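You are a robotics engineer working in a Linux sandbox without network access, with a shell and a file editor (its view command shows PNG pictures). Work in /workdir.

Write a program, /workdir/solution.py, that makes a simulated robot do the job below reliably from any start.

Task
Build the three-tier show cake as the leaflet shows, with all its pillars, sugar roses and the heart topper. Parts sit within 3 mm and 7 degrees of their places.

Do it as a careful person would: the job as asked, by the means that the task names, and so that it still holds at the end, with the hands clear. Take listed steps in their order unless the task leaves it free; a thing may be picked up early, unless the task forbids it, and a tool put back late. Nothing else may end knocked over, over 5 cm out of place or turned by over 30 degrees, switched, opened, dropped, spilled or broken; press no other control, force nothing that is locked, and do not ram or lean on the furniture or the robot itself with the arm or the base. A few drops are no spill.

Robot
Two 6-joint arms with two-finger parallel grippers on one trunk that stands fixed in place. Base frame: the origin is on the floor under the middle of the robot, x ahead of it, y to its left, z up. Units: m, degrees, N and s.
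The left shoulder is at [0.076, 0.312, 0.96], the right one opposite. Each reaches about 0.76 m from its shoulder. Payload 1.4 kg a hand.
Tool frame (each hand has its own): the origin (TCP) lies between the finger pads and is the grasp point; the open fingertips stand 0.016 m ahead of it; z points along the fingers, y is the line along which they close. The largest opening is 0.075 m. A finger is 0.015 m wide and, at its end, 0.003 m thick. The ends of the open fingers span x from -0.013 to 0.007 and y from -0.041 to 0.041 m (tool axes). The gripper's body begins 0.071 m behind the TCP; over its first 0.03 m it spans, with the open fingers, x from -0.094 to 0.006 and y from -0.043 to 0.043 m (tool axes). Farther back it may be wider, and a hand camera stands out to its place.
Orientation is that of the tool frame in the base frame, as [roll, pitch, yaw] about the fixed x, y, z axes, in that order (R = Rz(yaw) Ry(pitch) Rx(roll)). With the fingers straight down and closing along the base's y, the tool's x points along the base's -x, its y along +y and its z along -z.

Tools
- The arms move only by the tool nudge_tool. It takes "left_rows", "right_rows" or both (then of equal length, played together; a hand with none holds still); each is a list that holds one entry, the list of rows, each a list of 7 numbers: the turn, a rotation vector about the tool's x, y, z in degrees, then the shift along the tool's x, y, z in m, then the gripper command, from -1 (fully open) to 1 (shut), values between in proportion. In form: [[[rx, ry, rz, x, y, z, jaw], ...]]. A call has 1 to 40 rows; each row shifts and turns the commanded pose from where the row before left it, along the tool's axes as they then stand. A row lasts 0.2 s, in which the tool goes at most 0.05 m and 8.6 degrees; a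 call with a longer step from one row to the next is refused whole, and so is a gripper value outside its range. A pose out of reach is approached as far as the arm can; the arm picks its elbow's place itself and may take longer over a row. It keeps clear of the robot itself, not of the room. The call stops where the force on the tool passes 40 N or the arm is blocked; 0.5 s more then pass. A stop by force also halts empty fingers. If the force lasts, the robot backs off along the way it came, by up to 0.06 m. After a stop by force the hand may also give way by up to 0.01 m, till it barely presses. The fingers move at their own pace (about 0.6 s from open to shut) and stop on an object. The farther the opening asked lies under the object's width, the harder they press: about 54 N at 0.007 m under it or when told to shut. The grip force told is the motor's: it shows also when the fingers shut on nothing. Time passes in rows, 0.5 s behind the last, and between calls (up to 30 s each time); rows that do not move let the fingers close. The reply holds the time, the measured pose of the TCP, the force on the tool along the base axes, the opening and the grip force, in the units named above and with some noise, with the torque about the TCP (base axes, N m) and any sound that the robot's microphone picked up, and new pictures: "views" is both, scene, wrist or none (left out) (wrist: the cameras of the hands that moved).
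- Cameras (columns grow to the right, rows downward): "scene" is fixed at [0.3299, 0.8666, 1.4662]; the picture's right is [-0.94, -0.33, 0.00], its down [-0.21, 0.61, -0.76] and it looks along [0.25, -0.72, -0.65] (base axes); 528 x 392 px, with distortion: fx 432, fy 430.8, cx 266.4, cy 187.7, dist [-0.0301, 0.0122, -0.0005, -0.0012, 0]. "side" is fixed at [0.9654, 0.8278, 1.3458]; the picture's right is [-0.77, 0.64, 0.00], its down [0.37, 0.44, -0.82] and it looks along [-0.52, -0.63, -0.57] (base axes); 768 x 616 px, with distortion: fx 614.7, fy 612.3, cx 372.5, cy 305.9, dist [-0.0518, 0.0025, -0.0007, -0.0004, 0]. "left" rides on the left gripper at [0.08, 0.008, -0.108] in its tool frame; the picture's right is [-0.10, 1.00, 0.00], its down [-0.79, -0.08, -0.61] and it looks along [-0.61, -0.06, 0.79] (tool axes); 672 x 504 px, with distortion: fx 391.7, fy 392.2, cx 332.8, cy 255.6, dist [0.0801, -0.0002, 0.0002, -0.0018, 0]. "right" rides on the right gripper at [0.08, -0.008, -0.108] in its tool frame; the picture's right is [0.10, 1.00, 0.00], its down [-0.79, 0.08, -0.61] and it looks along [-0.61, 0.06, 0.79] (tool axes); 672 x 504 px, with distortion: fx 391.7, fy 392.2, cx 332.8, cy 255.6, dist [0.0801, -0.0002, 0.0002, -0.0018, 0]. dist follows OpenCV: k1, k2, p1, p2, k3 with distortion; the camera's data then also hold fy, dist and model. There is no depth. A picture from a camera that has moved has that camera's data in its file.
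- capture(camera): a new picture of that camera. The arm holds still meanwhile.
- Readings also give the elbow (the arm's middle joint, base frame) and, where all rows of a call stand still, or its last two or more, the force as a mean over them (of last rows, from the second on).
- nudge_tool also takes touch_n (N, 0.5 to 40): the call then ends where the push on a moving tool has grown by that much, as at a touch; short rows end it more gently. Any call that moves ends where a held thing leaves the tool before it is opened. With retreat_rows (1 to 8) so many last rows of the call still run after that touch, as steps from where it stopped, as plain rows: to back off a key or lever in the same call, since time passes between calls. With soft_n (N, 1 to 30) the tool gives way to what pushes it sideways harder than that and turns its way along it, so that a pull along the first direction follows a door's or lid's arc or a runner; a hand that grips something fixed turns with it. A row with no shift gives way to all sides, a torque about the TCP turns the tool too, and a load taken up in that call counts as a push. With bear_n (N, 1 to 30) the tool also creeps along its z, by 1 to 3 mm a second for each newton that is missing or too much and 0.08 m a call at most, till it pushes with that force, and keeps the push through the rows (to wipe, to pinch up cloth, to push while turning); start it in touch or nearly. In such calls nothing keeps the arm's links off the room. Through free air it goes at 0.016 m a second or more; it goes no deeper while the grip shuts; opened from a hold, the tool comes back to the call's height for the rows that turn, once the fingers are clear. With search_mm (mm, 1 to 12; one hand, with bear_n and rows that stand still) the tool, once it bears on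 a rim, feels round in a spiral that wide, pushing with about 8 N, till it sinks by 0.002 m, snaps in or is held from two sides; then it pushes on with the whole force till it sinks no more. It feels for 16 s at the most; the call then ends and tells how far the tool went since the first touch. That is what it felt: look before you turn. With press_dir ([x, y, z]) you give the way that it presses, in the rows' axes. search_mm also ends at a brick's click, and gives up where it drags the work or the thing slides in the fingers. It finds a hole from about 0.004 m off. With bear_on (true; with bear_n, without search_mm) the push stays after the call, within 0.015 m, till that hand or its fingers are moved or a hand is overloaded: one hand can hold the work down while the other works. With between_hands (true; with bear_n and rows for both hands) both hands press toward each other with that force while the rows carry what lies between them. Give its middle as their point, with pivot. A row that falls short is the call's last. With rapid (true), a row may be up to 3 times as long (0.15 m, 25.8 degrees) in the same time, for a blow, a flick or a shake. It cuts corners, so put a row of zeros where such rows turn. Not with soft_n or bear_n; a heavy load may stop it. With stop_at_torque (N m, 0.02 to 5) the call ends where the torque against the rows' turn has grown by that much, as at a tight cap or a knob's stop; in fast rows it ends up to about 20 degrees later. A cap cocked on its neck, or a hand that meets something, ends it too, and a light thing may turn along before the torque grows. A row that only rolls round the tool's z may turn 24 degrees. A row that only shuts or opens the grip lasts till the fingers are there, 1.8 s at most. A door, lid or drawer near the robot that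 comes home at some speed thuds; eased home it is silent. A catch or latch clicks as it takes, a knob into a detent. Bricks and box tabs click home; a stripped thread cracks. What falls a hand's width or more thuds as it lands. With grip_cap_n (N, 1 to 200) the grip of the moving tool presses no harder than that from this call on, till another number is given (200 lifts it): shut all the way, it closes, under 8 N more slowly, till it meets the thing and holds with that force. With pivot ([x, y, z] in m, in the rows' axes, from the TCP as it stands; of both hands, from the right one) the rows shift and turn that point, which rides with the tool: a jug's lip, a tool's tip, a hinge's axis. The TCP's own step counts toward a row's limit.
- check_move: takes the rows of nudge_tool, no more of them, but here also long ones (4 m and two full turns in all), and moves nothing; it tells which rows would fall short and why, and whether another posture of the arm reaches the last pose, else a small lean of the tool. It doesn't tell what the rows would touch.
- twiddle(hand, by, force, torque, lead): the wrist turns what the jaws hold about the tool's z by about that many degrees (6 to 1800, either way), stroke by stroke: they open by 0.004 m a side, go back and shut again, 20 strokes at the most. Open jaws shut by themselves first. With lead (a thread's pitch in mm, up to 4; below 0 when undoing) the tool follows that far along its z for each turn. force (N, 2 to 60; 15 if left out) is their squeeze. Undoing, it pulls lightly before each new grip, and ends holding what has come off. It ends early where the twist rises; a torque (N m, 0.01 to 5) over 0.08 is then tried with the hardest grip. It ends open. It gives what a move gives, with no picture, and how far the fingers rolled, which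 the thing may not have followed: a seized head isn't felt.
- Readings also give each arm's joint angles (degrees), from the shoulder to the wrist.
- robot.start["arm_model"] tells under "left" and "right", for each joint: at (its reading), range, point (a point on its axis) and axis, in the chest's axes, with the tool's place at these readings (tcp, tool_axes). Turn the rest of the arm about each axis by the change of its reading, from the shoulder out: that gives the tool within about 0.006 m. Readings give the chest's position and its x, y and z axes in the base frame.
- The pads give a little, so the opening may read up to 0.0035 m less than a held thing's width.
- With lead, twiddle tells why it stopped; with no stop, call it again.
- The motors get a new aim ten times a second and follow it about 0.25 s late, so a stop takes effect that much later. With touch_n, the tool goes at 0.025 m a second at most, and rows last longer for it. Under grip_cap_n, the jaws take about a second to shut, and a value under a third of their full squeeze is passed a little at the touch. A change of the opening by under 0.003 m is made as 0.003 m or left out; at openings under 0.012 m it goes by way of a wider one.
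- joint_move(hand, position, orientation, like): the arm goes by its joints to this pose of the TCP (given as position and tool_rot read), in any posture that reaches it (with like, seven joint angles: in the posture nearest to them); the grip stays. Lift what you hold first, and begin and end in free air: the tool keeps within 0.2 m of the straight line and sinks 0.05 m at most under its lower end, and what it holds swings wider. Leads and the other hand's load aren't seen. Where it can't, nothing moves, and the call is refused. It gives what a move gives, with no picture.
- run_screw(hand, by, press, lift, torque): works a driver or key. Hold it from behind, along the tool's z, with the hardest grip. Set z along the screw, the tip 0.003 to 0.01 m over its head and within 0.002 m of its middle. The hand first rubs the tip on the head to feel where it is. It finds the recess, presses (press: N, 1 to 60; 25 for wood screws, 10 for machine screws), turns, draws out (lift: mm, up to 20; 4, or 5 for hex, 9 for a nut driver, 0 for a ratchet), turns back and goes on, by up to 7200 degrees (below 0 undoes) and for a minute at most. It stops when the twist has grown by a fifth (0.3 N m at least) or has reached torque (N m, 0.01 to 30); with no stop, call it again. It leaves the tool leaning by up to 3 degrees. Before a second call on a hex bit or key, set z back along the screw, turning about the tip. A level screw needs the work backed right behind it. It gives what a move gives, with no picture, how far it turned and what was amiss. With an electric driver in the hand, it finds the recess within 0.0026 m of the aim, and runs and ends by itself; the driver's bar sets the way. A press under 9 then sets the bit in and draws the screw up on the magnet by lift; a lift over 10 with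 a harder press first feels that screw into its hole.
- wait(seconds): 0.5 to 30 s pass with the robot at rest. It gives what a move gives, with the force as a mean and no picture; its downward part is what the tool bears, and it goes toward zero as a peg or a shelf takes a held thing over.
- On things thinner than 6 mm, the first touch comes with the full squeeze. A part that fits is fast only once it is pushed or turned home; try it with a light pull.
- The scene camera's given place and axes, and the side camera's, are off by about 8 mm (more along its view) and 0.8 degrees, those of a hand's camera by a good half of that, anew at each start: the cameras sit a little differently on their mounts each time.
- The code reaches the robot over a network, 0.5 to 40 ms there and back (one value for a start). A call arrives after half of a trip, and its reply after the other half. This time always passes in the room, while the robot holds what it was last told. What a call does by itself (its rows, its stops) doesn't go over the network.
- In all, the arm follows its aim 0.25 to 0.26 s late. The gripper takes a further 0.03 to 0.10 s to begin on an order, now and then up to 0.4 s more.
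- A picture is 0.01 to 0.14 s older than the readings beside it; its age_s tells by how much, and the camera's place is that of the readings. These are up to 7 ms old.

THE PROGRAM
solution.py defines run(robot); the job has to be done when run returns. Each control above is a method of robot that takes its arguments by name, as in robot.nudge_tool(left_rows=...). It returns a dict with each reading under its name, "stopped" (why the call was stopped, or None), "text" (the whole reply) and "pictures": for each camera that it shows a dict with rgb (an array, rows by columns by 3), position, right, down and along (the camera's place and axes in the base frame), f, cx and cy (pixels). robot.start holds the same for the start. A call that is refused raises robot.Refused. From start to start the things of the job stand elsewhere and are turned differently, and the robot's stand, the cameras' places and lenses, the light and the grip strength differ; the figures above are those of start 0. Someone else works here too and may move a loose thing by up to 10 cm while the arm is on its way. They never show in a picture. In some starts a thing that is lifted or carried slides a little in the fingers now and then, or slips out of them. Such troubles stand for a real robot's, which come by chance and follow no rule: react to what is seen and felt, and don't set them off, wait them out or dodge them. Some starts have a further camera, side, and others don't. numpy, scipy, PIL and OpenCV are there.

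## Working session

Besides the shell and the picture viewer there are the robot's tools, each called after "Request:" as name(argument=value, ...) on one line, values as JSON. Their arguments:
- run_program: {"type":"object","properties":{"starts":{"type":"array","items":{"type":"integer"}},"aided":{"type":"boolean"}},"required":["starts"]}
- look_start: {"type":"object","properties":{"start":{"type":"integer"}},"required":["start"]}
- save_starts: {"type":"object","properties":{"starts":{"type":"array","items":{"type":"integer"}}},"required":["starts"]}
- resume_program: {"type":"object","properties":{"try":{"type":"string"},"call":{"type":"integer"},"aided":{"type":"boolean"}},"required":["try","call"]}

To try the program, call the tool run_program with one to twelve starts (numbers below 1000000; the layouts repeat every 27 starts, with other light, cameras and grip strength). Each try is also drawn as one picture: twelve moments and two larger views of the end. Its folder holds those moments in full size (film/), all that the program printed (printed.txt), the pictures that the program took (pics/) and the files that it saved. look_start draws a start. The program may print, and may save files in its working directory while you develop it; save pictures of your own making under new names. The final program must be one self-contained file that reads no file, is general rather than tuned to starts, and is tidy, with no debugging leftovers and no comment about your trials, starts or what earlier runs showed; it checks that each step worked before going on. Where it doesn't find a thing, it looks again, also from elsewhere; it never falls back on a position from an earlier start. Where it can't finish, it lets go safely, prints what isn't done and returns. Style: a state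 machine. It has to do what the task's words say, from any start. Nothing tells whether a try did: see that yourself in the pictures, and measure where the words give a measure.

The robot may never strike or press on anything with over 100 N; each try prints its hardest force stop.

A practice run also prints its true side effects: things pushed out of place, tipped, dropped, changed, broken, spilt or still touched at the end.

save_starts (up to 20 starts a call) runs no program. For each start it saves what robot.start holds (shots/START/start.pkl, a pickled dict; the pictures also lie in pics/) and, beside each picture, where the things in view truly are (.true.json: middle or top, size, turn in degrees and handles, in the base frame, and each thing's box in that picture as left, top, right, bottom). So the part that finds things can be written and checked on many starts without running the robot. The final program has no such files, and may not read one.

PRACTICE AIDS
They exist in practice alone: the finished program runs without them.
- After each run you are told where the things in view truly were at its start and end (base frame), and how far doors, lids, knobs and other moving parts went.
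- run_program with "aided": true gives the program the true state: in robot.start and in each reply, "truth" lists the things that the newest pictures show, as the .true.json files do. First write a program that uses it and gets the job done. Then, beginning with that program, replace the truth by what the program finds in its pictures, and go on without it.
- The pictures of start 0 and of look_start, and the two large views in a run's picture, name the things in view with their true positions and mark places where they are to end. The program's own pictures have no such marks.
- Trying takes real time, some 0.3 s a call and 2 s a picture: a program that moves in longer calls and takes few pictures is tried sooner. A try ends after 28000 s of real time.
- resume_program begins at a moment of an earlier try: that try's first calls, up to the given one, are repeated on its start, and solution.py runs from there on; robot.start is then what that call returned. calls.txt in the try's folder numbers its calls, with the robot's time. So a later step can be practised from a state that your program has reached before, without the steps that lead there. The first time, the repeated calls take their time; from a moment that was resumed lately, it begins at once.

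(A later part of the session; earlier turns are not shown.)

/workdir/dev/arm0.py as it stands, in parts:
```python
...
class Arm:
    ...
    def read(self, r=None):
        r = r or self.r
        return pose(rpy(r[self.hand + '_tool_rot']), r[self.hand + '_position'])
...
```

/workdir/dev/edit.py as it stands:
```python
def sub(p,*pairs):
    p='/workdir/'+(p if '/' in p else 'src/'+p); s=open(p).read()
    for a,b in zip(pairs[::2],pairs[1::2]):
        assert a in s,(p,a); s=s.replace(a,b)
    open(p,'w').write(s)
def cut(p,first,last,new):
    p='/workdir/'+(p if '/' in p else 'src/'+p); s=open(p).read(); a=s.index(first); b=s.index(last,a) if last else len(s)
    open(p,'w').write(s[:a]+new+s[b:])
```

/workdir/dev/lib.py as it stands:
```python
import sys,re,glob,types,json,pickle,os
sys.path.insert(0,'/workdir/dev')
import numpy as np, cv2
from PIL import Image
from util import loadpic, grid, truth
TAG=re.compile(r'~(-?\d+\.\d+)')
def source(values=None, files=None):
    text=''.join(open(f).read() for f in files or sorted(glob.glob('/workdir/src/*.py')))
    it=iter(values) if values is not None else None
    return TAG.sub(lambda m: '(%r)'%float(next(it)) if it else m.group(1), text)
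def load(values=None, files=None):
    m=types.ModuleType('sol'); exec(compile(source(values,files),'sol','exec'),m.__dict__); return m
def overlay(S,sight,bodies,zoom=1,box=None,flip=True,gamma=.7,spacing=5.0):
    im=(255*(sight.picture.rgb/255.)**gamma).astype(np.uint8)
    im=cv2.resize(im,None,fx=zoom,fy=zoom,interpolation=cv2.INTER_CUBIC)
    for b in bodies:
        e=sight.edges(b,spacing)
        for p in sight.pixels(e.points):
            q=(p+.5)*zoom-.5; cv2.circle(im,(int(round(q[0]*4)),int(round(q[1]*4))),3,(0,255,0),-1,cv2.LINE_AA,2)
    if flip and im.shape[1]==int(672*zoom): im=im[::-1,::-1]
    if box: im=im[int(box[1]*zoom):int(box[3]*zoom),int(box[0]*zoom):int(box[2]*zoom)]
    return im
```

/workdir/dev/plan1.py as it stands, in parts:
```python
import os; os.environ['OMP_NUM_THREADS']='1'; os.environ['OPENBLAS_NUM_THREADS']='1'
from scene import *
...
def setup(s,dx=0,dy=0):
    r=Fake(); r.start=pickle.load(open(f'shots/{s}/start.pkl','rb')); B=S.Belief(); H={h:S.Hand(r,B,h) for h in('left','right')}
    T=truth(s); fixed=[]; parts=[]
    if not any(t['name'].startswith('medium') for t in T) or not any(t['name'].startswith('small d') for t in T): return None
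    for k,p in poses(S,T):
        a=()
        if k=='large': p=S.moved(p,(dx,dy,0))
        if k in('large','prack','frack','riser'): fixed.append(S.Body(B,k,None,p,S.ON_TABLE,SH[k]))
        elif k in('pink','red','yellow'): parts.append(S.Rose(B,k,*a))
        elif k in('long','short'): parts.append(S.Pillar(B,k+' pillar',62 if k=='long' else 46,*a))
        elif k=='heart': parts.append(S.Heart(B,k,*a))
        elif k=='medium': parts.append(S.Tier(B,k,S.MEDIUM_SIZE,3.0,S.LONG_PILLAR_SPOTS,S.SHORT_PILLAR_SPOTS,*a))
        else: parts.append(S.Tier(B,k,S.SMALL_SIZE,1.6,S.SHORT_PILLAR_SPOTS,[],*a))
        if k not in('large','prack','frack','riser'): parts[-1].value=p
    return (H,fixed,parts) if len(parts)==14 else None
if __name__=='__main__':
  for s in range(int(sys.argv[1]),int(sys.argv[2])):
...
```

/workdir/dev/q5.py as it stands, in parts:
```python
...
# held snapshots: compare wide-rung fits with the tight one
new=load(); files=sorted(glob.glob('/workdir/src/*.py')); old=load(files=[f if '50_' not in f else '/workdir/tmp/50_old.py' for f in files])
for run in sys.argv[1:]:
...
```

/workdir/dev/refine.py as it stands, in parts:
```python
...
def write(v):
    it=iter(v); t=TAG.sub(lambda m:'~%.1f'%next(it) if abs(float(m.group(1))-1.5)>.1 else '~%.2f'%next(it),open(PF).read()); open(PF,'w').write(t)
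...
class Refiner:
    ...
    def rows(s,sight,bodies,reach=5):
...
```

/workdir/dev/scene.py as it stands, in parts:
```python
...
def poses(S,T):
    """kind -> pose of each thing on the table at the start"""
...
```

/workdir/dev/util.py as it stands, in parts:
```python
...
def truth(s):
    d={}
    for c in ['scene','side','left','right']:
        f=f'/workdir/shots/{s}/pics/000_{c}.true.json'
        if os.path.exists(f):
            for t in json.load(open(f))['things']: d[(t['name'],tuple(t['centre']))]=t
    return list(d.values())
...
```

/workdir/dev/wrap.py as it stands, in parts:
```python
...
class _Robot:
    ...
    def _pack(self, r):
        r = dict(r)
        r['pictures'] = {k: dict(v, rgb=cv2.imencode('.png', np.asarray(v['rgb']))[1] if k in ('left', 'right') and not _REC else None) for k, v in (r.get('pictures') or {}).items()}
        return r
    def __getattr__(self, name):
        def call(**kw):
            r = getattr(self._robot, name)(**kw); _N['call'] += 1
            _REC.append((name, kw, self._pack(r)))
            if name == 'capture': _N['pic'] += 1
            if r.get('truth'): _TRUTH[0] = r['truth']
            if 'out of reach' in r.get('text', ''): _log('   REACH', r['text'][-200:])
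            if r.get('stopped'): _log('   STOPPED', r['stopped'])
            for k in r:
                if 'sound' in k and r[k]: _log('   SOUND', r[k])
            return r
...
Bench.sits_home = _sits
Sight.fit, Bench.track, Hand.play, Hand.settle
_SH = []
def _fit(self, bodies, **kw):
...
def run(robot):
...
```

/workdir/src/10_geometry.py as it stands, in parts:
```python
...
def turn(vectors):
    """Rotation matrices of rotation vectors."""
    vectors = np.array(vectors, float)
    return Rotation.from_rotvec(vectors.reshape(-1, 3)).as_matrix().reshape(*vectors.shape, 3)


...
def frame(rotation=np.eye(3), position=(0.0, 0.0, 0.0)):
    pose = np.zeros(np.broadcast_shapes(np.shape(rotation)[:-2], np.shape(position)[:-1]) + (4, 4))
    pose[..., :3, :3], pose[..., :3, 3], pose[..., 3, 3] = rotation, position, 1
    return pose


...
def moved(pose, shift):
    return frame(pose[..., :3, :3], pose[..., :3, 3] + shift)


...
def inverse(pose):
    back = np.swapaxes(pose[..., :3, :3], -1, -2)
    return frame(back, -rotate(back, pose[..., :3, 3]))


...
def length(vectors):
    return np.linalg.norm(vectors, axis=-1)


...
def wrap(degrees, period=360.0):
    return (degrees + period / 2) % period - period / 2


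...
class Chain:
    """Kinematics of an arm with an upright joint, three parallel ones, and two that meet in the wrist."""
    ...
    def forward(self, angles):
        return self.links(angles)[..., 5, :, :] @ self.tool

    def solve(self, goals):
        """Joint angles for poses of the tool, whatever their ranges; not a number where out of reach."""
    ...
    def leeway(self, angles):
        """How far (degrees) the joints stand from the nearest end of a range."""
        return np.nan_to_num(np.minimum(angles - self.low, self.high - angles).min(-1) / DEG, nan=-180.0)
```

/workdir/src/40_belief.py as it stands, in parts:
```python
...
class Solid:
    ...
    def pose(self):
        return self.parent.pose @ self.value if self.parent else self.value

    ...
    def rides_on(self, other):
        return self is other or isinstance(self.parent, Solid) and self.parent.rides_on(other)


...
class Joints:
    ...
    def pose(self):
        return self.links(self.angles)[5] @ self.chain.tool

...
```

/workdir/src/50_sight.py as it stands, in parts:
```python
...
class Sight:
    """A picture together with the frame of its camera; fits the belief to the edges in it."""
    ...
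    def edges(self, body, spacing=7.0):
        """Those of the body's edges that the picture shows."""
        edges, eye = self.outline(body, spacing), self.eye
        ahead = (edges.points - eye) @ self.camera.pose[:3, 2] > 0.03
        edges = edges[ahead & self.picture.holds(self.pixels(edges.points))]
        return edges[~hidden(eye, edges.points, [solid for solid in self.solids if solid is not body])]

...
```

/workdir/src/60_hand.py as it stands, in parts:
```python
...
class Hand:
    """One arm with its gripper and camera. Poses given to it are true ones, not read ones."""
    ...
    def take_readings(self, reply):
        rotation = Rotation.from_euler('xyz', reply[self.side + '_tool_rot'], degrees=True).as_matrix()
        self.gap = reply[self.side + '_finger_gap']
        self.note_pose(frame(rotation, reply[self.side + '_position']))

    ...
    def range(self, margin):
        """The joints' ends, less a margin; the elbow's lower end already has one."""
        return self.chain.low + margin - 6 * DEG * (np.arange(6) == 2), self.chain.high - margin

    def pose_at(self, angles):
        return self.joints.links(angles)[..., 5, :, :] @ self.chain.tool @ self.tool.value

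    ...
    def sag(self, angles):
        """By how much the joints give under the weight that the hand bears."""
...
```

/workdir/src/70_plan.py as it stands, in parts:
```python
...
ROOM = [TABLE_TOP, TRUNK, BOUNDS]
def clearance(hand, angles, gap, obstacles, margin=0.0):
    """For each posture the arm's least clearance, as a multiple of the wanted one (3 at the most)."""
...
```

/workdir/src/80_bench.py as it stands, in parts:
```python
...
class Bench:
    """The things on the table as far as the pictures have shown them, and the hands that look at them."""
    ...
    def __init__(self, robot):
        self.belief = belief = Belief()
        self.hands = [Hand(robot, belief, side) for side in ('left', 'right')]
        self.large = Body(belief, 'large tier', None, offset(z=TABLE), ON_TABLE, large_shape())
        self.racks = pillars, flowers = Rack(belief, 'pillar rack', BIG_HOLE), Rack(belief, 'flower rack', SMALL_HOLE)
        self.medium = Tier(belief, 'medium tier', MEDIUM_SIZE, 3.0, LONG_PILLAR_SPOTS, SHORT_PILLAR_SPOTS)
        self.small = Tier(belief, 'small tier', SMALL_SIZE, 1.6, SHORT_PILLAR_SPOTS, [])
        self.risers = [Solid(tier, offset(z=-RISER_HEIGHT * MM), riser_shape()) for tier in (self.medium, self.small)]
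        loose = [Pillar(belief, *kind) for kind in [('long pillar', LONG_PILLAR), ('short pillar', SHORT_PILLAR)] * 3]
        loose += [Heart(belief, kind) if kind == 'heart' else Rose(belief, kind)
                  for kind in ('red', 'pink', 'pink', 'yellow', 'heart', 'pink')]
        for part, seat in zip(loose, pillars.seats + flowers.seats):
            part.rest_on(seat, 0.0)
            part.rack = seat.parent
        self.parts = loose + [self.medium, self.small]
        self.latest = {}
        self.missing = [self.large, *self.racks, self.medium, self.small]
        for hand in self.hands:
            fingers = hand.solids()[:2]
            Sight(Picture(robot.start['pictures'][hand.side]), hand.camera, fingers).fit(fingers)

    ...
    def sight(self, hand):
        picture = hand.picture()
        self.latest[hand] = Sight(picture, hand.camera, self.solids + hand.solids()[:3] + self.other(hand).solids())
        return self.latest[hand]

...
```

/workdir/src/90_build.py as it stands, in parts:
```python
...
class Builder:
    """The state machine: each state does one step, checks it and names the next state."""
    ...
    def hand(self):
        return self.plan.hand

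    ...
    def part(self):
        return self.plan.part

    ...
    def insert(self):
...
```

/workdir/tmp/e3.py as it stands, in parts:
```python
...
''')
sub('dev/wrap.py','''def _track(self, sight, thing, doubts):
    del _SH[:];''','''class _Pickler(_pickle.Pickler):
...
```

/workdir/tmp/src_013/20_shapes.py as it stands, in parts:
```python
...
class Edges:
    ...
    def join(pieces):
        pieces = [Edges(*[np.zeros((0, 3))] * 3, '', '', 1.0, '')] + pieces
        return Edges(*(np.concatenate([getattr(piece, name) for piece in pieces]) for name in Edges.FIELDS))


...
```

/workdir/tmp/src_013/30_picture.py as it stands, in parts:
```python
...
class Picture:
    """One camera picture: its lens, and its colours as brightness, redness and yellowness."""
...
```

Request:
run_program(starts=[0,1,2,4,7,10,13,20], aided=true)

```text
start 0: the program crashed; ended at 0 s after 0 calls; force stops 0; side effects: none; picture: runs/014_start0/film.png
truly, at the start (base frame, m): large dummy tier middle [0.609, 0.034, 0.783], turned -94.0 degrees; medium dummy tier middle [0.57, 0.42, 0.803], turned -61.0 degrees; small dummy tier middle [0.478, -0.335, 0.798], turned -43.0 degrees; long pillar middle [0.469, 0.271, 0.794], turned 87.0 degrees; short pillar middle [0.466, 0.215, 0.786], turned 87.0 degrees; long pillar middle [0.527, 0.268, 0.794], turned 87.0 degrees; short pillar middle [0.524, 0.212, 0.786], turned 87.0 degrees; long pillar middle [0.584, 0.265, 0.794], turned 87.0 degrees; short pillar middle [0.581, 0.209, 0.786], turned 87.0 degrees; pink sugar rose middle [0.472, -0.213, 0.774], turned -120.0 degrees; pink sugar rose middle [0.53, -0.157, 0.774], turned 140.0 degrees; pink sugar rose middle [0.588, -0.213, 0.774], turned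 -20.0 degrees; red sugar rose middle [0.472, -0.157, 0.778], turned 90.0 degrees; yellow sugar rose middle [0.53, -0.213, 0.774], turned -70.0 degrees; heart topper middle [0.588, -0.157, 0.793], turned -90.0 degrees; wooden riser middle [0.478, -0.335, 0.758], turned 112.0 degrees
truly, at the end (base frame, m): large dummy tier middle [0.609, 0.034, 0.783], turned -94.0 degrees; medium dummy tier middle [0.57, 0.42, 0.803], turned -61.0 degrees; small dummy tier middle [0.478, -0.335, 0.798], turned -43.0 degrees; long pillar middle [0.469, 0.271, 0.794], turned 87.0 degrees; short pillar middle [0.466, 0.215, 0.786], turned 87.0 degrees; long pillar middle [0.527, 0.268, 0.794], turned 87.0 degrees; short pillar middle [0.524, 0.212, 0.786], turned 87.0 degrees; long pillar middle [0.584, 0.265, 0.794], turned 87.0 degrees; short pillar middle [0.581, 0.209, 0.786], turned 87.0 degrees; pink sugar rose middle [0.472, -0.213, 0.774], turned -120.0 degrees; pink sugar rose middle [0.53, -0.157, 0.774], turned 140.0 degrees; pink sugar rose middle [0.588, -0.213, 0.774], turned -20.0 degrees; red sugar rose middle [0.472, -0.157, 0.778], turned 90.0 degrees; yellow sugar rose middle [0.53, -0.213, 0.774], turned -70.0 degrees; heart topper middle [0.588, -0.157, 0.793], turned -90.0 degrees; wooden riser middle [0.478, -0.335, 0.758], turned 112.0 degrees
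Traceback (most recent call last):
  File "solution.py", line 1977, in <module>
    _fit0, _track0, _play0, _settle0 = _sits0 = Bench.sits_home
    ^^^^^^^^^^^^^^^^^^^^^^^^^^^^^^^^
TypeError: cannot unpack non-iterable function object

start 1: the program crashed; ended at 0 s after 0 calls; force stops 0; side effects: none; picture: runs/014_start1/film.png
truly, at the start (base frame, m): large dummy tier middle [0.604, 0.026, 0.783], turned -89.0 degrees; medium dummy tier middle [0.535, 0.451, 0.803], turned -47.0 degrees; small dummy tier middle [0.688, -0.34, 0.798], turned -41.0 degrees; long pillar middle [0.458, 0.268, 0.794], turned 92.0 degrees; short pillar middle [0.46, 0.213, 0.786], turned 92.0 degrees; long pillar middle [0.516, 0.27, 0.794], turned 92.0 degrees; short pillar middle [0.518, 0.214, 0.786], turned 92.0 degrees; long pillar middle [0.574, 0.272, 0.794], turned 92.0 degrees; short pillar middle [0.576, 0.216, 0.786], turned 92.0 degrees; pink sugar rose middle [0.453, -0.199, 0.774], turned -121.0 degrees; pink sugar rose middle [0.512, -0.144, 0.774], turned 139.0 degrees; pink sugar rose middle [0.569, -0.201, 0.774], turned -21.0 degrees; red sugar rose middle [0.454, -0.143, 0.778], turned 89.0 degrees; yellow sugar rose middle [0.511, -0.2, 0.774], turned -71.0 degrees; heart topper middle [0.57, -0.145, 0.793], turned -91.0 degrees; wooden riser middle [0.535, 0.451, 0.758], turned 108.0 degrees
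truly, at the end (base frame, m): large dummy tier middle [0.604, 0.026, 0.783], turned -89.0 degrees; medium dummy tier middle [0.535, 0.451, 0.803], turned -47.0 degrees; small dummy tier middle [0.688, -0.34, 0.798], turned -41.0 degrees; long pillar middle [0.458, 0.268, 0.794], turned 92.0 degrees; short pillar middle [0.46, 0.213, 0.786], turned 92.0 degrees; long pillar middle [0.516, 0.27, 0.794], turned 92.0 degrees; short pillar middle [0.518, 0.214, 0.786], turned 92.0 degrees; long pillar middle [0.574, 0.272, 0.794], turned 92.0 degrees; short pillar middle [0.576, 0.216, 0.786], turned 92.0 degrees; pink sugar rose middle [0.453, -0.199, 0.774], turned -121.0 degrees; pink sugar rose middle [0.512, -0.144, 0.774], turned 139.0 degrees; pink sugar rose middle [0.569, -0.201, 0.774], turned -21.0 degrees; red sugar rose middle [0.454, -0.143, 0.778], turned 89.0 degrees; yellow sugar rose middle [0.511, -0.2, 0.774], turned -71.0 degrees; heart topper middle [0.57, -0.145, 0.793], turned -91.0 degrees; wooden riser middle [0.535, 0.451, 0.758], turned 108.0 degrees
Traceback (most recent call last):
  File "solution.py", line 1977, in <module>
    _fit0, _track0, _play0, _settle0 = _sits0 = Bench.sits_home
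    ^^^^^^^^^^^^^^^^^^^^^^^^^^^^^^^^
TypeError: cannot unpack non-iterable function object

start 2: the program crashed; ended at 0 s after 0 calls; force stops 0; side effects: none; picture: runs/014_start2/film.png
truly, at the start (base frame, m): large dummy tier middle [0.568, 0.03, 0.783], turned -89.0 degrees; medium dummy tier middle [0.486, 0.44, 0.803], turned -77.0 degrees; small dummy tier middle [0.601, -0.324, 0.798], turned -71.0 degrees; long pillar middle [0.444, 0.264, 0.794], turned 91.0 degrees; short pillar middle [0.445, 0.208, 0.786], turned 91.0 degrees; long pillar middle [0.502, 0.265, 0.794], turned 91.0 degrees; short pillar middle [0.503, 0.209, 0.786], turned 91.0 degrees; long pillar middle [0.56, 0.266, 0.794], turned 91.0 degrees; short pillar middle [0.561, 0.21, 0.786], turned 91.0 degrees; pink sugar rose middle [0.482, -0.202, 0.774], turned -119.0 degrees; pink sugar rose middle [0.538, -0.145, 0.774], turned 141.0 degrees; pink sugar rose middle [0.598, -0.199, 0.774], turned -19.0 degrees; red sugar rose middle [0.48, -0.146, 0.778], turned 91.0 degrees; yellow sugar rose middle [0.54, -0.201, 0.774], turned -69.0 degrees; heart topper middle [0.596, -0.143, 0.793], turned -89.0 degrees; wooden riser middle [0.486, 0.44, 0.758], turned 78.0 degrees
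truly, at the end (base frame, m): large dummy tier middle [0.568, 0.03, 0.783], turned -89.0 degrees; medium dummy tier middle [0.486, 0.44, 0.803], turned -77.0 degrees; small dummy tier middle [0.601, -0.324, 0.798], turned -71.0 degrees; long pillar middle [0.444, 0.264, 0.794], turned 91.0 degrees; short pillar middle [0.445, 0.208, 0.786], turned 91.0 degrees; long pillar middle [0.502, 0.265, 0.794], turned 91.0 degrees; short pillar middle [0.503, 0.209, 0.786], turned 91.0 degrees; long pillar middle [0.56, 0.266, 0.794], turned 91.0 degrees; short pillar middle [0.561, 0.21, 0.786], turned 91.0 degrees; pink sugar rose middle [0.482, -0.202, 0.774], turned -119.0 degrees; pink sugar rose middle [0.538, -0.145, 0.774], turned 141.0 degrees; pink sugar rose middle [0.598, -0.199, 0.774], turned -19.0 degrees; red sugar rose middle [0.48, -0.146, 0.778], turned 91.0 degrees; yellow sugar rose middle [0.54, -0.201, 0.774], turned -69.0 degrees; heart topper middle [0.596, -0.143, 0.793], turned -89.0 degrees; wooden riser middle [0.486, 0.44, 0.758], turned 78.0 degrees
Traceback (most recent call last):
  File "solution.py", line 1977, in <module>
    _fit0, _track0, _play0, _settle0 = _sits0 = Bench.sits_home
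    ^^^^^^^^^^^^^^^^^^^^^^^^^^^^^^^^
TypeError: cannot unpack non-iterable function object

start 4: the program crashed; ended at 0 s after 0 calls; force stops 0; side effects: none; picture: runs/014_start4/film.png
truly, at the start (base frame, m): large dummy tier middle [0.604, 0.016, 0.783], turned -91.0 degrees; medium dummy tier middle [0.505, 0.447, 0.803], turned -104.0 degrees; small dummy tier middle [0.639, -0.353, 0.798], turned -56.0 degrees; long pillar middle [0.479, 0.257, 0.794], turned 90.0 degrees; short pillar middle [0.479, 0.201, 0.786], turned 90.0 degrees; long pillar middle [0.537, 0.257, 0.794], turned 90.0 degrees; short pillar middle [0.537, 0.201, 0.786], turned 90.0 degrees; long pillar middle [0.595, 0.257, 0.794], turned 90.0 degrees; short pillar middle [0.595, 0.201, 0.786], turned 90.0 degrees; pink sugar rose middle [0.472, -0.213, 0.774], turned -120.0 degrees; pink sugar rose middle [0.53, -0.157, 0.774], turned 140.0 degrees; pink sugar rose middle [0.588, -0.213, 0.774], turned -20.0 degrees; red sugar rose middle [0.472, -0.157, 0.778], turned 90.0 degrees; yellow sugar rose middle [0.53, -0.213, 0.774], turned -70.0 degrees; heart topper middle [0.588, -0.157, 0.793], turned -90.0 degrees; wooden riser middle [0.505, 0.447, 0.758], turned 51.0 degrees
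truly, at the end (base frame, m): large dummy tier middle [0.604, 0.016, 0.783], turned -91.0 degrees; medium dummy tier middle [0.505, 0.447, 0.803], turned -104.0 degrees; small dummy tier middle [0.639, -0.353, 0.798], turned -56.0 degrees; long pillar middle [0.479, 0.257, 0.794], turned 90.0 degrees; short pillar middle [0.479, 0.201, 0.786], turned 90.0 degrees; long pillar middle [0.537, 0.257, 0.794], turned 90.0 degrees; short pillar middle [0.537, 0.201, 0.786], turned 90.0 degrees; long pillar middle [0.595, 0.257, 0.794], turned 90.0 degrees; short pillar middle [0.595, 0.201, 0.786], turned 90.0 degrees; pink sugar rose middle [0.472, -0.213, 0.774], turned -120.0 degrees; pink sugar rose middle [0.53, -0.157, 0.774], turned 140.0 degrees; pink sugar rose middle [0.588, -0.213, 0.774], turned -20.0 degrees; red sugar rose middle [0.472, -0.157, 0.778], turned 90.0 degrees; yellow sugar rose middle [0.53, -0.213, 0.774], turned -70.0 degrees; heart topper middle [0.588, -0.157, 0.793], turned -90.0 degrees; wooden riser middle [0.505, 0.447, 0.758], turned 51.0 degrees
Traceback (most recent call last):
  File "solution.py", line 1977, in <module>
    _fit0, _track0, _play0, _settle0 = _sits0 = Bench.sits_home
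    ^^^^^^^^^^^^^^^^^^^^^^^^^^^^^^^^
TypeError: cannot unpack non-iterable function object

start 7: the program crashed; ended at 0 s after 0 calls; force stops 0; side effects: none; picture: runs/014_start7/film.png
truly, at the start (base frame, m): large dummy tier middle [0.596, 0.026, 0.783], turned -90.0 degrees; medium dummy tier middle [0.571, 0.446, 0.803], turned -86.0 degrees; small dummy tier middle [0.522, -0.364, 0.798], turned -30.0 degrees; long pillar middle [0.446, 0.264, 0.794], turned 91.0 degrees; short pillar middle [0.447, 0.208, 0.786], turned 91.0 degrees; long pillar middle [0.504, 0.265, 0.794], turned 91.0 degrees; short pillar middle [0.505, 0.209, 0.786], turned 91.0 degrees; long pillar middle [0.562, 0.266, 0.794], turned 91.0 degrees; short pillar middle [0.563, 0.21, 0.786], turned 91.0 degrees; pink sugar rose middle [0.463, -0.208, 0.774], turned -122.0 degrees; pink sugar rose middle [0.522, -0.154, 0.774], turned 138.0 degrees; pink sugar rose middle [0.579, -0.212, 0.774], turned -22.0 degrees; red sugar rose middle [0.464, -0.152, 0.778], turned 88.0 degrees; yellow sugar rose middle [0.521, -0.21, 0.774], turned -72.0 degrees; heart topper middle [0.58, -0.156, 0.793], turned -92.0 degrees; wooden riser middle [0.522, -0.364, 0.758], turned 125.0 degrees
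truly, at the end (base frame, m): large dummy tier middle [0.596, 0.026, 0.783], turned -90.0 degrees; medium dummy tier middle [0.571, 0.446, 0.803], turned -86.0 degrees; small dummy tier middle [0.522, -0.364, 0.798], turned -30.0 degrees; long pillar middle [0.446, 0.264, 0.794], turned 91.0 degrees; short pillar middle [0.447, 0.208, 0.786], turned 91.0 degrees; long pillar middle [0.504, 0.265, 0.794], turned 91.0 degrees; short pillar middle [0.505, 0.209, 0.786], turned 91.0 degrees; long pillar middle [0.562, 0.266, 0.794], turned 91.0 degrees; short pillar middle [0.563, 0.21, 0.786], turned 91.0 degrees; pink sugar rose middle [0.463, -0.208, 0.774], turned -122.0 degrees; pink sugar rose middle [0.522, -0.154, 0.774], turned 138.0 degrees; pink sugar rose middle [0.579, -0.212, 0.774], turned -22.0 degrees; red sugar rose middle [0.464, -0.152, 0.778], turned 88.0 degrees; yellow sugar rose middle [0.521, -0.21, 0.774], turned -72.0 degrees; heart topper middle [0.58, -0.156, 0.793], turned -92.0 degrees; wooden riser middle [0.522, -0.364, 0.758], turned 125.0 degrees
Traceback (most recent call last):
  File "solution.py", line 1977, in <module>
    _fit0, _track0, _play0, _settle0 = _sits0 = Bench.sits_home
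    ^^^^^^^^^^^^^^^^^^^^^^^^^^^^^^^^
TypeError: cannot unpack non-iterable function object

start 10: the program crashed; ended at 0 s after 0 calls; force stops 0; side effects: none; picture: runs/014_start10/film.png
truly, at the start (base frame, m): large dummy tier middle [0.542, 0.033, 0.783], turned -97.0 degrees; medium dummy tier middle [0.635, 0.406, 0.803], turned -96.0 degrees; small dummy tier middle [0.523, -0.341, 0.798], turned -74.0 degrees; long pillar middle [0.472, 0.273, 0.794], turned 90.0 degrees; short pillar middle [0.472, 0.217, 0.786], turned 90.0 degrees; long pillar middle [0.53, 0.273, 0.794], turned 90.0 degrees; short pillar middle [0.53, 0.217, 0.786], turned 90.0 degrees; long pillar middle [0.588, 0.273, 0.794], turned 90.0 degrees; short pillar middle [0.588, 0.217, 0.786], turned 90.0 degrees; pink sugar rose middle [0.463, -0.211, 0.774], turned -119.0 degrees; pink sugar rose middle [0.521, -0.154, 0.774], turned 141.0 degrees; pink sugar rose middle [0.579, -0.209, 0.774], turned -19.0 degrees; red sugar rose middle [0.463, -0.155, 0.778], turned 91.0 degrees; yellow sugar rose middle [0.521, -0.21, 0.774], turned -69.0 degrees; heart topper middle [0.579, -0.153, 0.793], turned -89.0 degrees; wooden riser middle [0.523, -0.341, 0.758], turned 81.0 degrees
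truly, at the end (base frame, m): large dummy tier middle [0.542, 0.033, 0.783], turned -97.0 degrees; medium dummy tier middle [0.635, 0.406, 0.803], turned -96.0 degrees; small dummy tier middle [0.523, -0.341, 0.798], turned -74.0 degrees; long pillar middle [0.472, 0.273, 0.794], turned 90.0 degrees; short pillar middle [0.472, 0.217, 0.786], turned 90.0 degrees; long pillar middle [0.53, 0.273, 0.794], turned 90.0 degrees; short pillar middle [0.53, 0.217, 0.786], turned 90.0 degrees; long pillar middle [0.588, 0.273, 0.794], turned 90.0 degrees; short pillar middle [0.588, 0.217, 0.786], turned 90.0 degrees; pink sugar rose middle [0.463, -0.211, 0.774], turned -119.0 degrees; pink sugar rose middle [0.521, -0.154, 0.774], turned 141.0 degrees; pink sugar rose middle [0.579, -0.209, 0.774], turned -19.0 degrees; red sugar rose middle [0.463, -0.155, 0.778], turned 91.0 degrees; yellow sugar rose middle [0.521, -0.21, 0.774], turned -69.0 degrees; heart topper middle [0.579, -0.153, 0.793], turned -89.0 degrees; wooden riser middle [0.523, -0.341, 0.758], turned 81.0 degrees
Traceback (most recent call last):
  File "solution.py", line 1977, in <module>
    _fit0, _track0, _play0, _settle0 = _sits0 = Bench.sits_home
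    ^^^^^^^^^^^^^^^^^^^^^^^^^^^^^^^^
TypeError: cannot unpack non-iterable function object

start 13: the program crashed; ended at 0 s after 0 calls; force stops 0; side effects: none; picture: runs/014_start13/film.png
truly, at the start (base frame, m): large dummy tier middle [0.56, 0.015, 0.783], turned -90.0 degrees; medium dummy tier middle [0.453, 0.444, 0.803], turned -74.0 degrees; small dummy tier middle [0.667, -0.33, 0.798], turned -86.0 degrees; long pillar middle [0.443, 0.26, 0.794], turned 84.0 degrees; short pillar middle [0.438, 0.204, 0.786], turned 84.0 degrees; long pillar middle [0.501, 0.254, 0.794], turned 84.0 degrees; short pillar middle [0.495, 0.198, 0.786], turned 84.0 degrees; long pillar middle [0.559, 0.248, 0.794], turned 84.0 degrees; short pillar middle [0.553, 0.192, 0.786], turned 84.0 degrees; pink sugar rose middle [0.472, -0.213, 0.774], turned -120.0 degrees; pink sugar rose middle [0.53, -0.157, 0.774], turned 140.0 degrees; pink sugar rose middle [0.588, -0.213, 0.774], turned -20.0 degrees; red sugar rose middle [0.472, -0.157, 0.778], turned 90.0 degrees; yellow sugar rose middle [0.53, -0.213, 0.774], turned -70.0 degrees; heart topper middle [0.588, -0.157, 0.793], turned -90.0 degrees; wooden riser middle [0.453, 0.444, 0.758], turned 81.0 degrees
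truly, at the end (base frame, m): large dummy tier middle [0.56, 0.015, 0.783], turned -90.0 degrees; medium dummy tier middle [0.453, 0.444, 0.803], turned -74.0 degrees; small dummy tier middle [0.667, -0.33, 0.798], turned -86.0 degrees; long pillar middle [0.443, 0.26, 0.794], turned 84.0 degrees; short pillar middle [0.438, 0.204, 0.786], turned 84.0 degrees; long pillar middle [0.501, 0.254, 0.794], turned 84.0 degrees; short pillar middle [0.495, 0.198, 0.786], turned 84.0 degrees; long pillar middle [0.559, 0.248, 0.794], turned 84.0 degrees; short pillar middle [0.553, 0.192, 0.786], turned 84.0 degrees; pink sugar rose middle [0.472, -0.213, 0.774], turned -120.0 degrees; pink sugar rose middle [0.53, -0.157, 0.774], turned 140.0 degrees; pink sugar rose middle [0.588, -0.213, 0.774], turned -20.0 degrees; red sugar rose middle [0.472, -0.157, 0.778], turned 90.0 degrees; yellow sugar rose middle [0.53, -0.213, 0.774], turned -70.0 degrees; heart topper middle [0.588, -0.157, 0.793], turned -90.0 degrees; wooden riser middle [0.453, 0.444, 0.758], turned 81.0 degrees
Traceback (most recent call last):
  File "solution.py", line 1977, in <module>
    _fit0, _track0, _play0, _settle0 = _sits0 = Bench.sits_home
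    ^^^^^^^^^^^^^^^^^^^^^^^^^^^^^^^^
TypeError: cannot unpack non-iterable function object

start 20: the program crashed; ended at 0 s after 0 calls; force stops 0; side effects: none; picture: runs/014_start20/film.png
truly, at the start (base frame, m): large dummy tier middle [0.53, 0.033, 0.783], turned -94.0 degrees; medium dummy tier middle [0.531, 0.406, 0.803], turned -84.0 degrees; small dummy tier middle [0.644, -0.371, 0.798], turned -34.0 degrees; long pillar middle [0.472, 0.273, 0.794], turned 90.0 degrees; short pillar middle [0.472, 0.217, 0.786], turned 90.0 degrees; long pillar middle [0.53, 0.273, 0.794], turned 90.0 degrees; short pillar middle [0.53, 0.217, 0.786], turned 90.0 degrees; long pillar middle [0.588, 0.273, 0.794], turned 90.0 degrees; short pillar middle [0.588, 0.217, 0.786], turned 90.0 degrees; pink sugar rose middle [0.48, -0.204, 0.774], turned -118.0 degrees; pink sugar rose middle [0.536, -0.146, 0.774], turned 142.0 degrees; pink sugar rose middle [0.596, -0.2, 0.774], turned -18.0 degrees; red sugar rose middle [0.478, -0.148, 0.778], turned 92.0 degrees; yellow sugar rose middle [0.538, -0.202, 0.774], turned -68.0 degrees; heart topper middle [0.594, -0.144, 0.793], turned -88.0 degrees; pillar rack middle [0.53, 0.245, 0.758], turned -90.0 degrees
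truly, at the end (base frame, m): large dummy tier middle [0.53, 0.033, 0.783], turned -94.0 degrees; medium dummy tier middle [0.531, 0.406, 0.803], turned -84.0 degrees; small dummy tier middle [0.644, -0.371, 0.798], turned -34.0 degrees; long pillar middle [0.472, 0.273, 0.794], turned 90.0 degrees; short pillar middle [0.472, 0.217, 0.786], turned 90.0 degrees; long pillar middle [0.53, 0.273, 0.794], turned 90.0 degrees; short pillar middle [0.53, 0.217, 0.786], turned 90.0 degrees; long pillar middle [0.588, 0.273, 0.794], turned 90.0 degrees; short pillar middle [0.588, 0.217, 0.786], turned 90.0 degrees; pink sugar rose middle [0.48, -0.204, 0.774], turned -118.0 degrees; pink sugar rose middle [0.536, -0.146, 0.774], turned 142.0 degrees; pink sugar rose middle [0.596, -0.2, 0.774], turned -18.0 degrees; red sugar rose middle [0.478, -0.148, 0.778], turned 92.0 degrees; yellow sugar rose middle [0.538, -0.202, 0.774], turned -68.0 degrees; heart topper middle [0.594, -0.144, 0.793], turned -88.0 degrees; pillar rack middle [0.53, 0.245, 0.758], turned -90.0 degrees
Traceback (most recent call last):
  File "solution.py", line 1977, in <module>
    _fit0, _track0, _play0, _settle0 = _sits0 = Bench.sits_home
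    ^^^^^^^^^^^^^^^^^^^^^^^^^^^^^^^^
TypeError: cannot unpack non-iterable function object
```

```bash
cd /workdir && python3 - <<'EOF'
s=open('dev/wrap.py').read()
a=s.index("_fit0, _track0, _play0, _settle0 = _sits0"); b=s.index("Sight.fit, Bench.track, Hand.play, Hand.settle\n",a)
s=s[:a]+"_fit0, _track0, _play0, _settle0 = "+s[b:]
open('dev/wrap.py','w').write(s)
EOF
cat > dev/mock.py <<'EOF'
"""mock.py first last [dx dy [thing]] : kinematic mock robot, perception replaced by truth. WRAP=1 runs through the wrapper."""
import os; os.environ['OMP_NUM_THREADS']='1'; os.environ['OPENBLAS_NUM_THREADS']='1'
from scene import *
import time,traceback
from scipy.spatial.transform import Rotation as Rot
WRAP=os.environ.get('WRAP')
def trial(s,shift=None,which='large tier'):
    os.chdir('/workdir'); S=load(); T=truth(s)
    if not any(t['name'].startswith('medium') for t in T) or not any(t['name'].startswith('small d') for t in T): return None
    true={dict(large='large tier',prack='pillar rack',frack='flower rack',medium='medium tier',small='small tier').get(k):p for k,p in poses(S,T)}
    if any(k not in true for k in('large tier','pillar rack','flower rack')): return None
    if shift is not None: true[which]=S.moved(true[which],(*shift,0))
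    start=pickle.load(open(f'shots/{s}/start.pkl','rb')); B=[]; msgs=[]
    class Robot:
        Refused=RuntimeError
        def __init__(r):
            r.start=start; r.ch={h:S.Chain(start,h) for h in('left','right')}
            r.cmd={h:S.frame(Rot.from_euler('xyz',start[h+'_tool_rot'],degrees=True).as_matrix(),start[h+'_position']) for h in r.ch}
            r.q={h:r.ch[h].solve(r.cmd[h]) for h in r.ch}; r.gap={h:.075 for h in r.ch}; r.calls=0
            r.mount={h:S.inverse(r.cmd[h])@S.Picture(start['pictures'][h]).read_pose for h in r.ch}
        def reply(r,text=''):
            out=dict(stopped=None,text=text); r.calls+=1
            for h in r.ch:
                P=r.ch[h].forward(r.q[h]); out.update({h+'_position':P[:3,3],h+'_tool_rot':Rot.from_matrix(P[:3,:3]).as_euler('xyz',degrees=True),h+'_finger_gap':r.gap[h]})
            return out
        def nudge_tool(r,views=None,grip_cap_n=None,**kw):
            (key,(rows,)),=kw.items(); h=key[:-5]; hand=B[0].bench.hands[h=='right']; text=''; assert 0<len(rows)<=40
            for row in rows:
                assert S.length(np.array(row[:3]))<8.6 and S.length(np.array(row[3:6]))<.05,row
                r.cmd[h]=r.cmd[h]@S.frame(S.turn(np.radians(row[:3])),row[3:6]); q=r.ch[h].solve(r.cmd[h]); lo=r.ch[h].low-np.radians([0,0,11,0,0,0])
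                if not (np.isfinite(q).all() and (q>lo).all() and (q<r.ch[h].high).all()): text='out of reach'; r.cmd[h]=r.ch[h].forward(r.q[h]); break
                q=q-hand.sag(q); r.q[h]=np.clip(r.q[h],q-hand.FRICTION,q+hand.FRICTION)
            want=(1-rows[-1][6])/2*.075; r.gap[h]=want if want>.001 else B[0].part.width-.002
            if hand.load and hand.load.pose[2,3]>.82 and B[0].plan.seat.parent is B[0].bench.large and B[0].now=='pull': true['large tier']=S.moved(true['large tier'],(hand.pose_at(r.q[h])@hand.load.value-true['large tier']@B[0].plan.seat.value)[:3,3]*(1,1,0))
            return r.reply(text)
        def joint_move(r,hand,position,orientation,like):
            r.cmd[hand]=S.frame(Rot.from_euler('xyz',orientation,degrees=True).as_matrix(),position); return r.reply()
        def capture(r,camera):
            P=r.ch[camera].forward(r.q[camera])@r.mount[camera]
            return dict(pictures={camera:dict(start['pictures'][camera],position=P[:3,3],right=P[:3,0],down=P[:3,1],along=P[:3,2])})
    def track(self,sight,thing,doubts,*a):
        if thing.parent: return True
        old=thing.value; thing.value=true[thing.name].copy(); sight.shares={b:1. for b in self.things}
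        if S.length(old[:2,3]-thing.value[:2,3])<.3 and len(sight.edges(thing).points)>12: return True
        thing.value=old; return False
    S.Bench.track=track; S.Sight.fit=lambda self,b,**k:1.0
    init=S.Builder.__init__
    def new_init(self,robot): B.append(self); init(self,robot)
    S.Builder.__init__=new_init
    for n in('pull','release'):
        def g(self,f=getattr(S.Builder,n),n=n): self.now=n; msgs.append('pull') if n=='pull' else 0; return f(self)
        setattr(S.Builder,n,g)
    S.Builder.now=''; S.print=lambda *a:msgs.append(f'[{sum(bool(x.part) for x in B[0].seats)}] '+' '.join(map(str,a))[-300:])
    if WRAP:
        os.makedirs('tmp/mock',exist_ok=True); os.chdir('tmp/mock'); exec(open('/workdir/dev/wrap.py').read(),S.__dict__)
    r=Robot(); t=time.time()
    try: S.run(r)
    except Exception: msgs.append(traceback.format_exc()[-700:])
    return f'{s} {np.round(true[which][:2,3],3)} {r.calls} calls {time.time()-t:.0f}s: '+'; '.join(msgs)
if __name__=='__main__':
    for s in range(int(sys.argv[1]),int(sys.argv[2])):
        a=(np.array(sys.argv[3:5],float),*sys.argv[5:]) if len(sys.argv)>3 else ()
        print(trial(s,*a) or (s+27<40 and trial(s+27,*a)),flush=True)
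EOF
(WRAP=1 timeout 500 python3 -u dev/mock.py 0 1 > tmp/a.txt 2>&1 & timeout 500 python3 -u dev/mock.py 0 1 0.085 -0.04 > tmp/b.txt 2>&1; wait); cat tmp/a.txt tmp/b.txt | cut -c1-900
```

```text
0 [0.609 0.034] 0 calls 0s: <string>", line 7, in _log
TypeError: trial.<locals>.<lambda>() got an unexpected keyword argument 'file'

During handling of the above exception, another exception occurred:

Traceback (most recent call last):
  File "<string>", line 96, in run
  File "<string>", line 7, in _log
TypeError: trial.<locals>.<lambda>() got an unexpected keyword argument 'file'

During handling of the above exception, another exception occurred:

Traceback (most recent call last):
  File "/workdir/dev/mock.py", line 57, in trial
    try: S.run(r)
         ~~~~~^^^
  File "<string>", line 100, in run
  File "<string>", line 7, in _log
TypeError: trial.<locals>.<lambda>() got an unexpected keyword argument 'file'

0 [0.654 0.074] 160 calls 36s: pull; [8] the large tier is not where it was; [8] the large tier is not where it was; [8] the large tier is not where it was; [8] the large tier is not where it was; [8] the large tier is not where it was; [8] the large tier is not where it was; [8] not done: yellow rose, short pillar, short pillar, short pillar, small tier, heart
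```

```bash
cd /workdir && python3 - <<'EOF'
import sys; sys.path.insert(0,'/workdir/dev')
from edit import *
sub('dev/mock.py',"len(sight.edges(thing).points)>12","sum(len(sight.edges(b).points) for b in self.things if b.rides_on(thing))>12",
"S.print=lambda *a:msgs","S.print=lambda *a,**k:print(*a,**k) if k else msgs",
"if hand.load and hand.load.pose[2,3]>.82 and B[0]","if hand.load and B[0]")
EOF
(WRAP=1 timeout 500 python3 -u dev/mock.py 0 1 > tmp/a.txt 2>&1 & timeout 500 python3 -u dev/mock.py 0 1 0.085 -0.04 > tmp/b.txt 2>&1; wait); cat tmp/a.txt tmp/b.txt | cut -c1-700
```

```text
0 [0.609 0.034] 269 calls 72s: [1] the right arm finds no clear way; [1] the right arm finds no clear way; [14] the cake is built; [14] placed 14/14, 443 calls, 174 pictures, 72 s
0 [0.654 0.074] 286 calls 63s: pull; [8] the right arm finds no clear way; [8] the right arm finds no clear way; [8] the right arm finds no clear way; [8] the right arm finds no clear way; [8] the large tier is not where it was; [14] the cake is built
```

```bash
cd /workdir && cat > dev/why.py <<'EOF'
import mock,sys,numpy as np
from mock import *
load0=mock.load
def worst(S,hand,angles,gap,obstacles,margin=0.):
    out=[]
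    for o in obstacles:
        c=S.clearance(hand,angles,gap,[o],margin)[0]
        if c<1: out.append((round(float(c),2),getattr(o,'name',None) or ('room%d'%S.ROOM.index(o) if o in S.ROOM else 'arm' if o.halo else 'riser/unseen')))
    return sorted(out)[:3]
def load():
    S=load0(); pr=S.plan_route
    def plan_route(hand,goal,obstacles):
        r=pr(hand,goal,obstacles)
        if r is None:
            gap=max(hand.gap,hand.opening); import inspect
            print('  NOROUTE',hand.side,[f.function for f in inspect.stack()[2:5]],'load',hand.load and hand.load.name,'leeway %.1f'%hand.chain.leeway(goal),'goal',worst(S,hand,goal,gap,obstacles),'start',worst(S,hand,hand.angles,gap,obstacles),np.degrees(hand.angles).round(),np.degrees(goal).round())
        return r
    S.plan_route=plan_route; return S
mock.load=load
for s in range(int(sys.argv[1]),int(sys.argv[2])):
    a=(np.array(sys.argv[3:5],float),*sys.argv[5:]) if len(sys.argv)>3 else ()
    print(mock.trial(s,*a) or (s+27<40 and mock.trial(s+27,*a)),flush=True)
EOF
(timeout 500 python3 -u dev/why.py 0 1 > tmp/a.txt 2>&1 & timeout 500 python3 -u dev/why.py 0 1 0.085 -0.04 > tmp/b.txt 2>&1; wait); cat tmp/a.txt tmp/b.txt | uniq | sed -E 's/ +/ /g' | cut -c1-260
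```

```text
 NOROUTE left ['reach', 'run', 'run'] load None leeway 37.1 goal [(0.64, 'arm'), (0.64, 'arm')] start [] [ 8. 28. 94. 23. 55. -40.] [44. 57. 63. 13. 89. -1.]
 NOROUTE right ['view', 'watch', 'carry'] load None leeway 8.4 goal [(0.63, 'arm'), (0.98, 'arm')] start [] [-30. 5. 98. 77. 91. -30.] [ 14. 64. 34. 35. 51. -30.]
 NOROUTE right ['view', 'watch', 'carry'] load None leeway 8.4 goal [(0.63, 'arm'), (0.81, 'arm')] start [] [-30. 5. 98. 77. 91. -30.] [ 14. 64. 34. 35. 51. -30.]
 NOROUTE left ['view', 'watch', 'post_watcher'] load None leeway 38.8 goal [(-0.42, 'arm'), (0.05, 'arm'), (0.12, 'arm')] start [] [ -4. 39. 54. 41. 32. -39.] [ 25. 32. 120. -27. 41. -28.]
0 [0.609 0.034] 269 calls 69s: [1] the right arm finds no clear way; [1] the right arm finds no clear way; [14] the cake is built
 NOROUTE left ['reach', 'run', 'run'] load None leeway 39.8 goal [(-0.65, 'arm'), (-0.22, 'arm'), (0.94, 'arm')] start [] [ 0. 51. 55. 53. 46. -61.] [ 49. 57. 66. 9. 108. 15.]
 NOROUTE left ['reach', 'run', 'run'] load None leeway 40.0 goal [] start [] [ -5. 64. 79. -52. 26. 90.] [48. 60. 66. -5. 93. 2.]
 NOROUTE right ['view', 'watch', 'carry'] load None leeway 11.8 goal [] start [] [-30. 5. 98. 77. 91. -30.] [ 22. 48. 38. 42. 58. -23.]
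 NOROUTE right ['view', 'watch', 'carry'] load None leeway 25.9 goal [(0.87, 'arm'), (0.87, 'arm')] start [] [-30. 5. 98. 77. 91. -30.] [ 22. 47. 52. 28. 40. -29.]
 NOROUTE right ['view', 'watch', 'carry'] load None leeway 12.3 goal [] start [] [-30. 5. 98. 77. 91. -30.] [ 9. 53. 38. 32. 42. -26.]
 NOROUTE right ['view', 'watch', 'carry'] load None leeway 12.3 goal [(0.84, 'arm')] start [] [-30. 5. 98. 77. 91. -30.] [ 9. 53. 38. 32. 42. -26.]
 NOROUTE left ['view', 'watch', 'post_watcher'] load None leeway 32.5 goal [(-1.99, 'arm'), (-1.51, 'arm'), (-1.28, 'arm')] start [] [-14. 34. 59. 40. 32. -39.] [ 24. 49. 68. 42. 34. -65.]
0 [0.654 0.074] 286 calls 70s: pull; [8] the right arm finds no clear way; [8] the right arm finds no clear way; [8] the right arm finds no clear way; [8] the right arm finds no clear way; [8] the large tier is not where it was; [14] the cake is built
```

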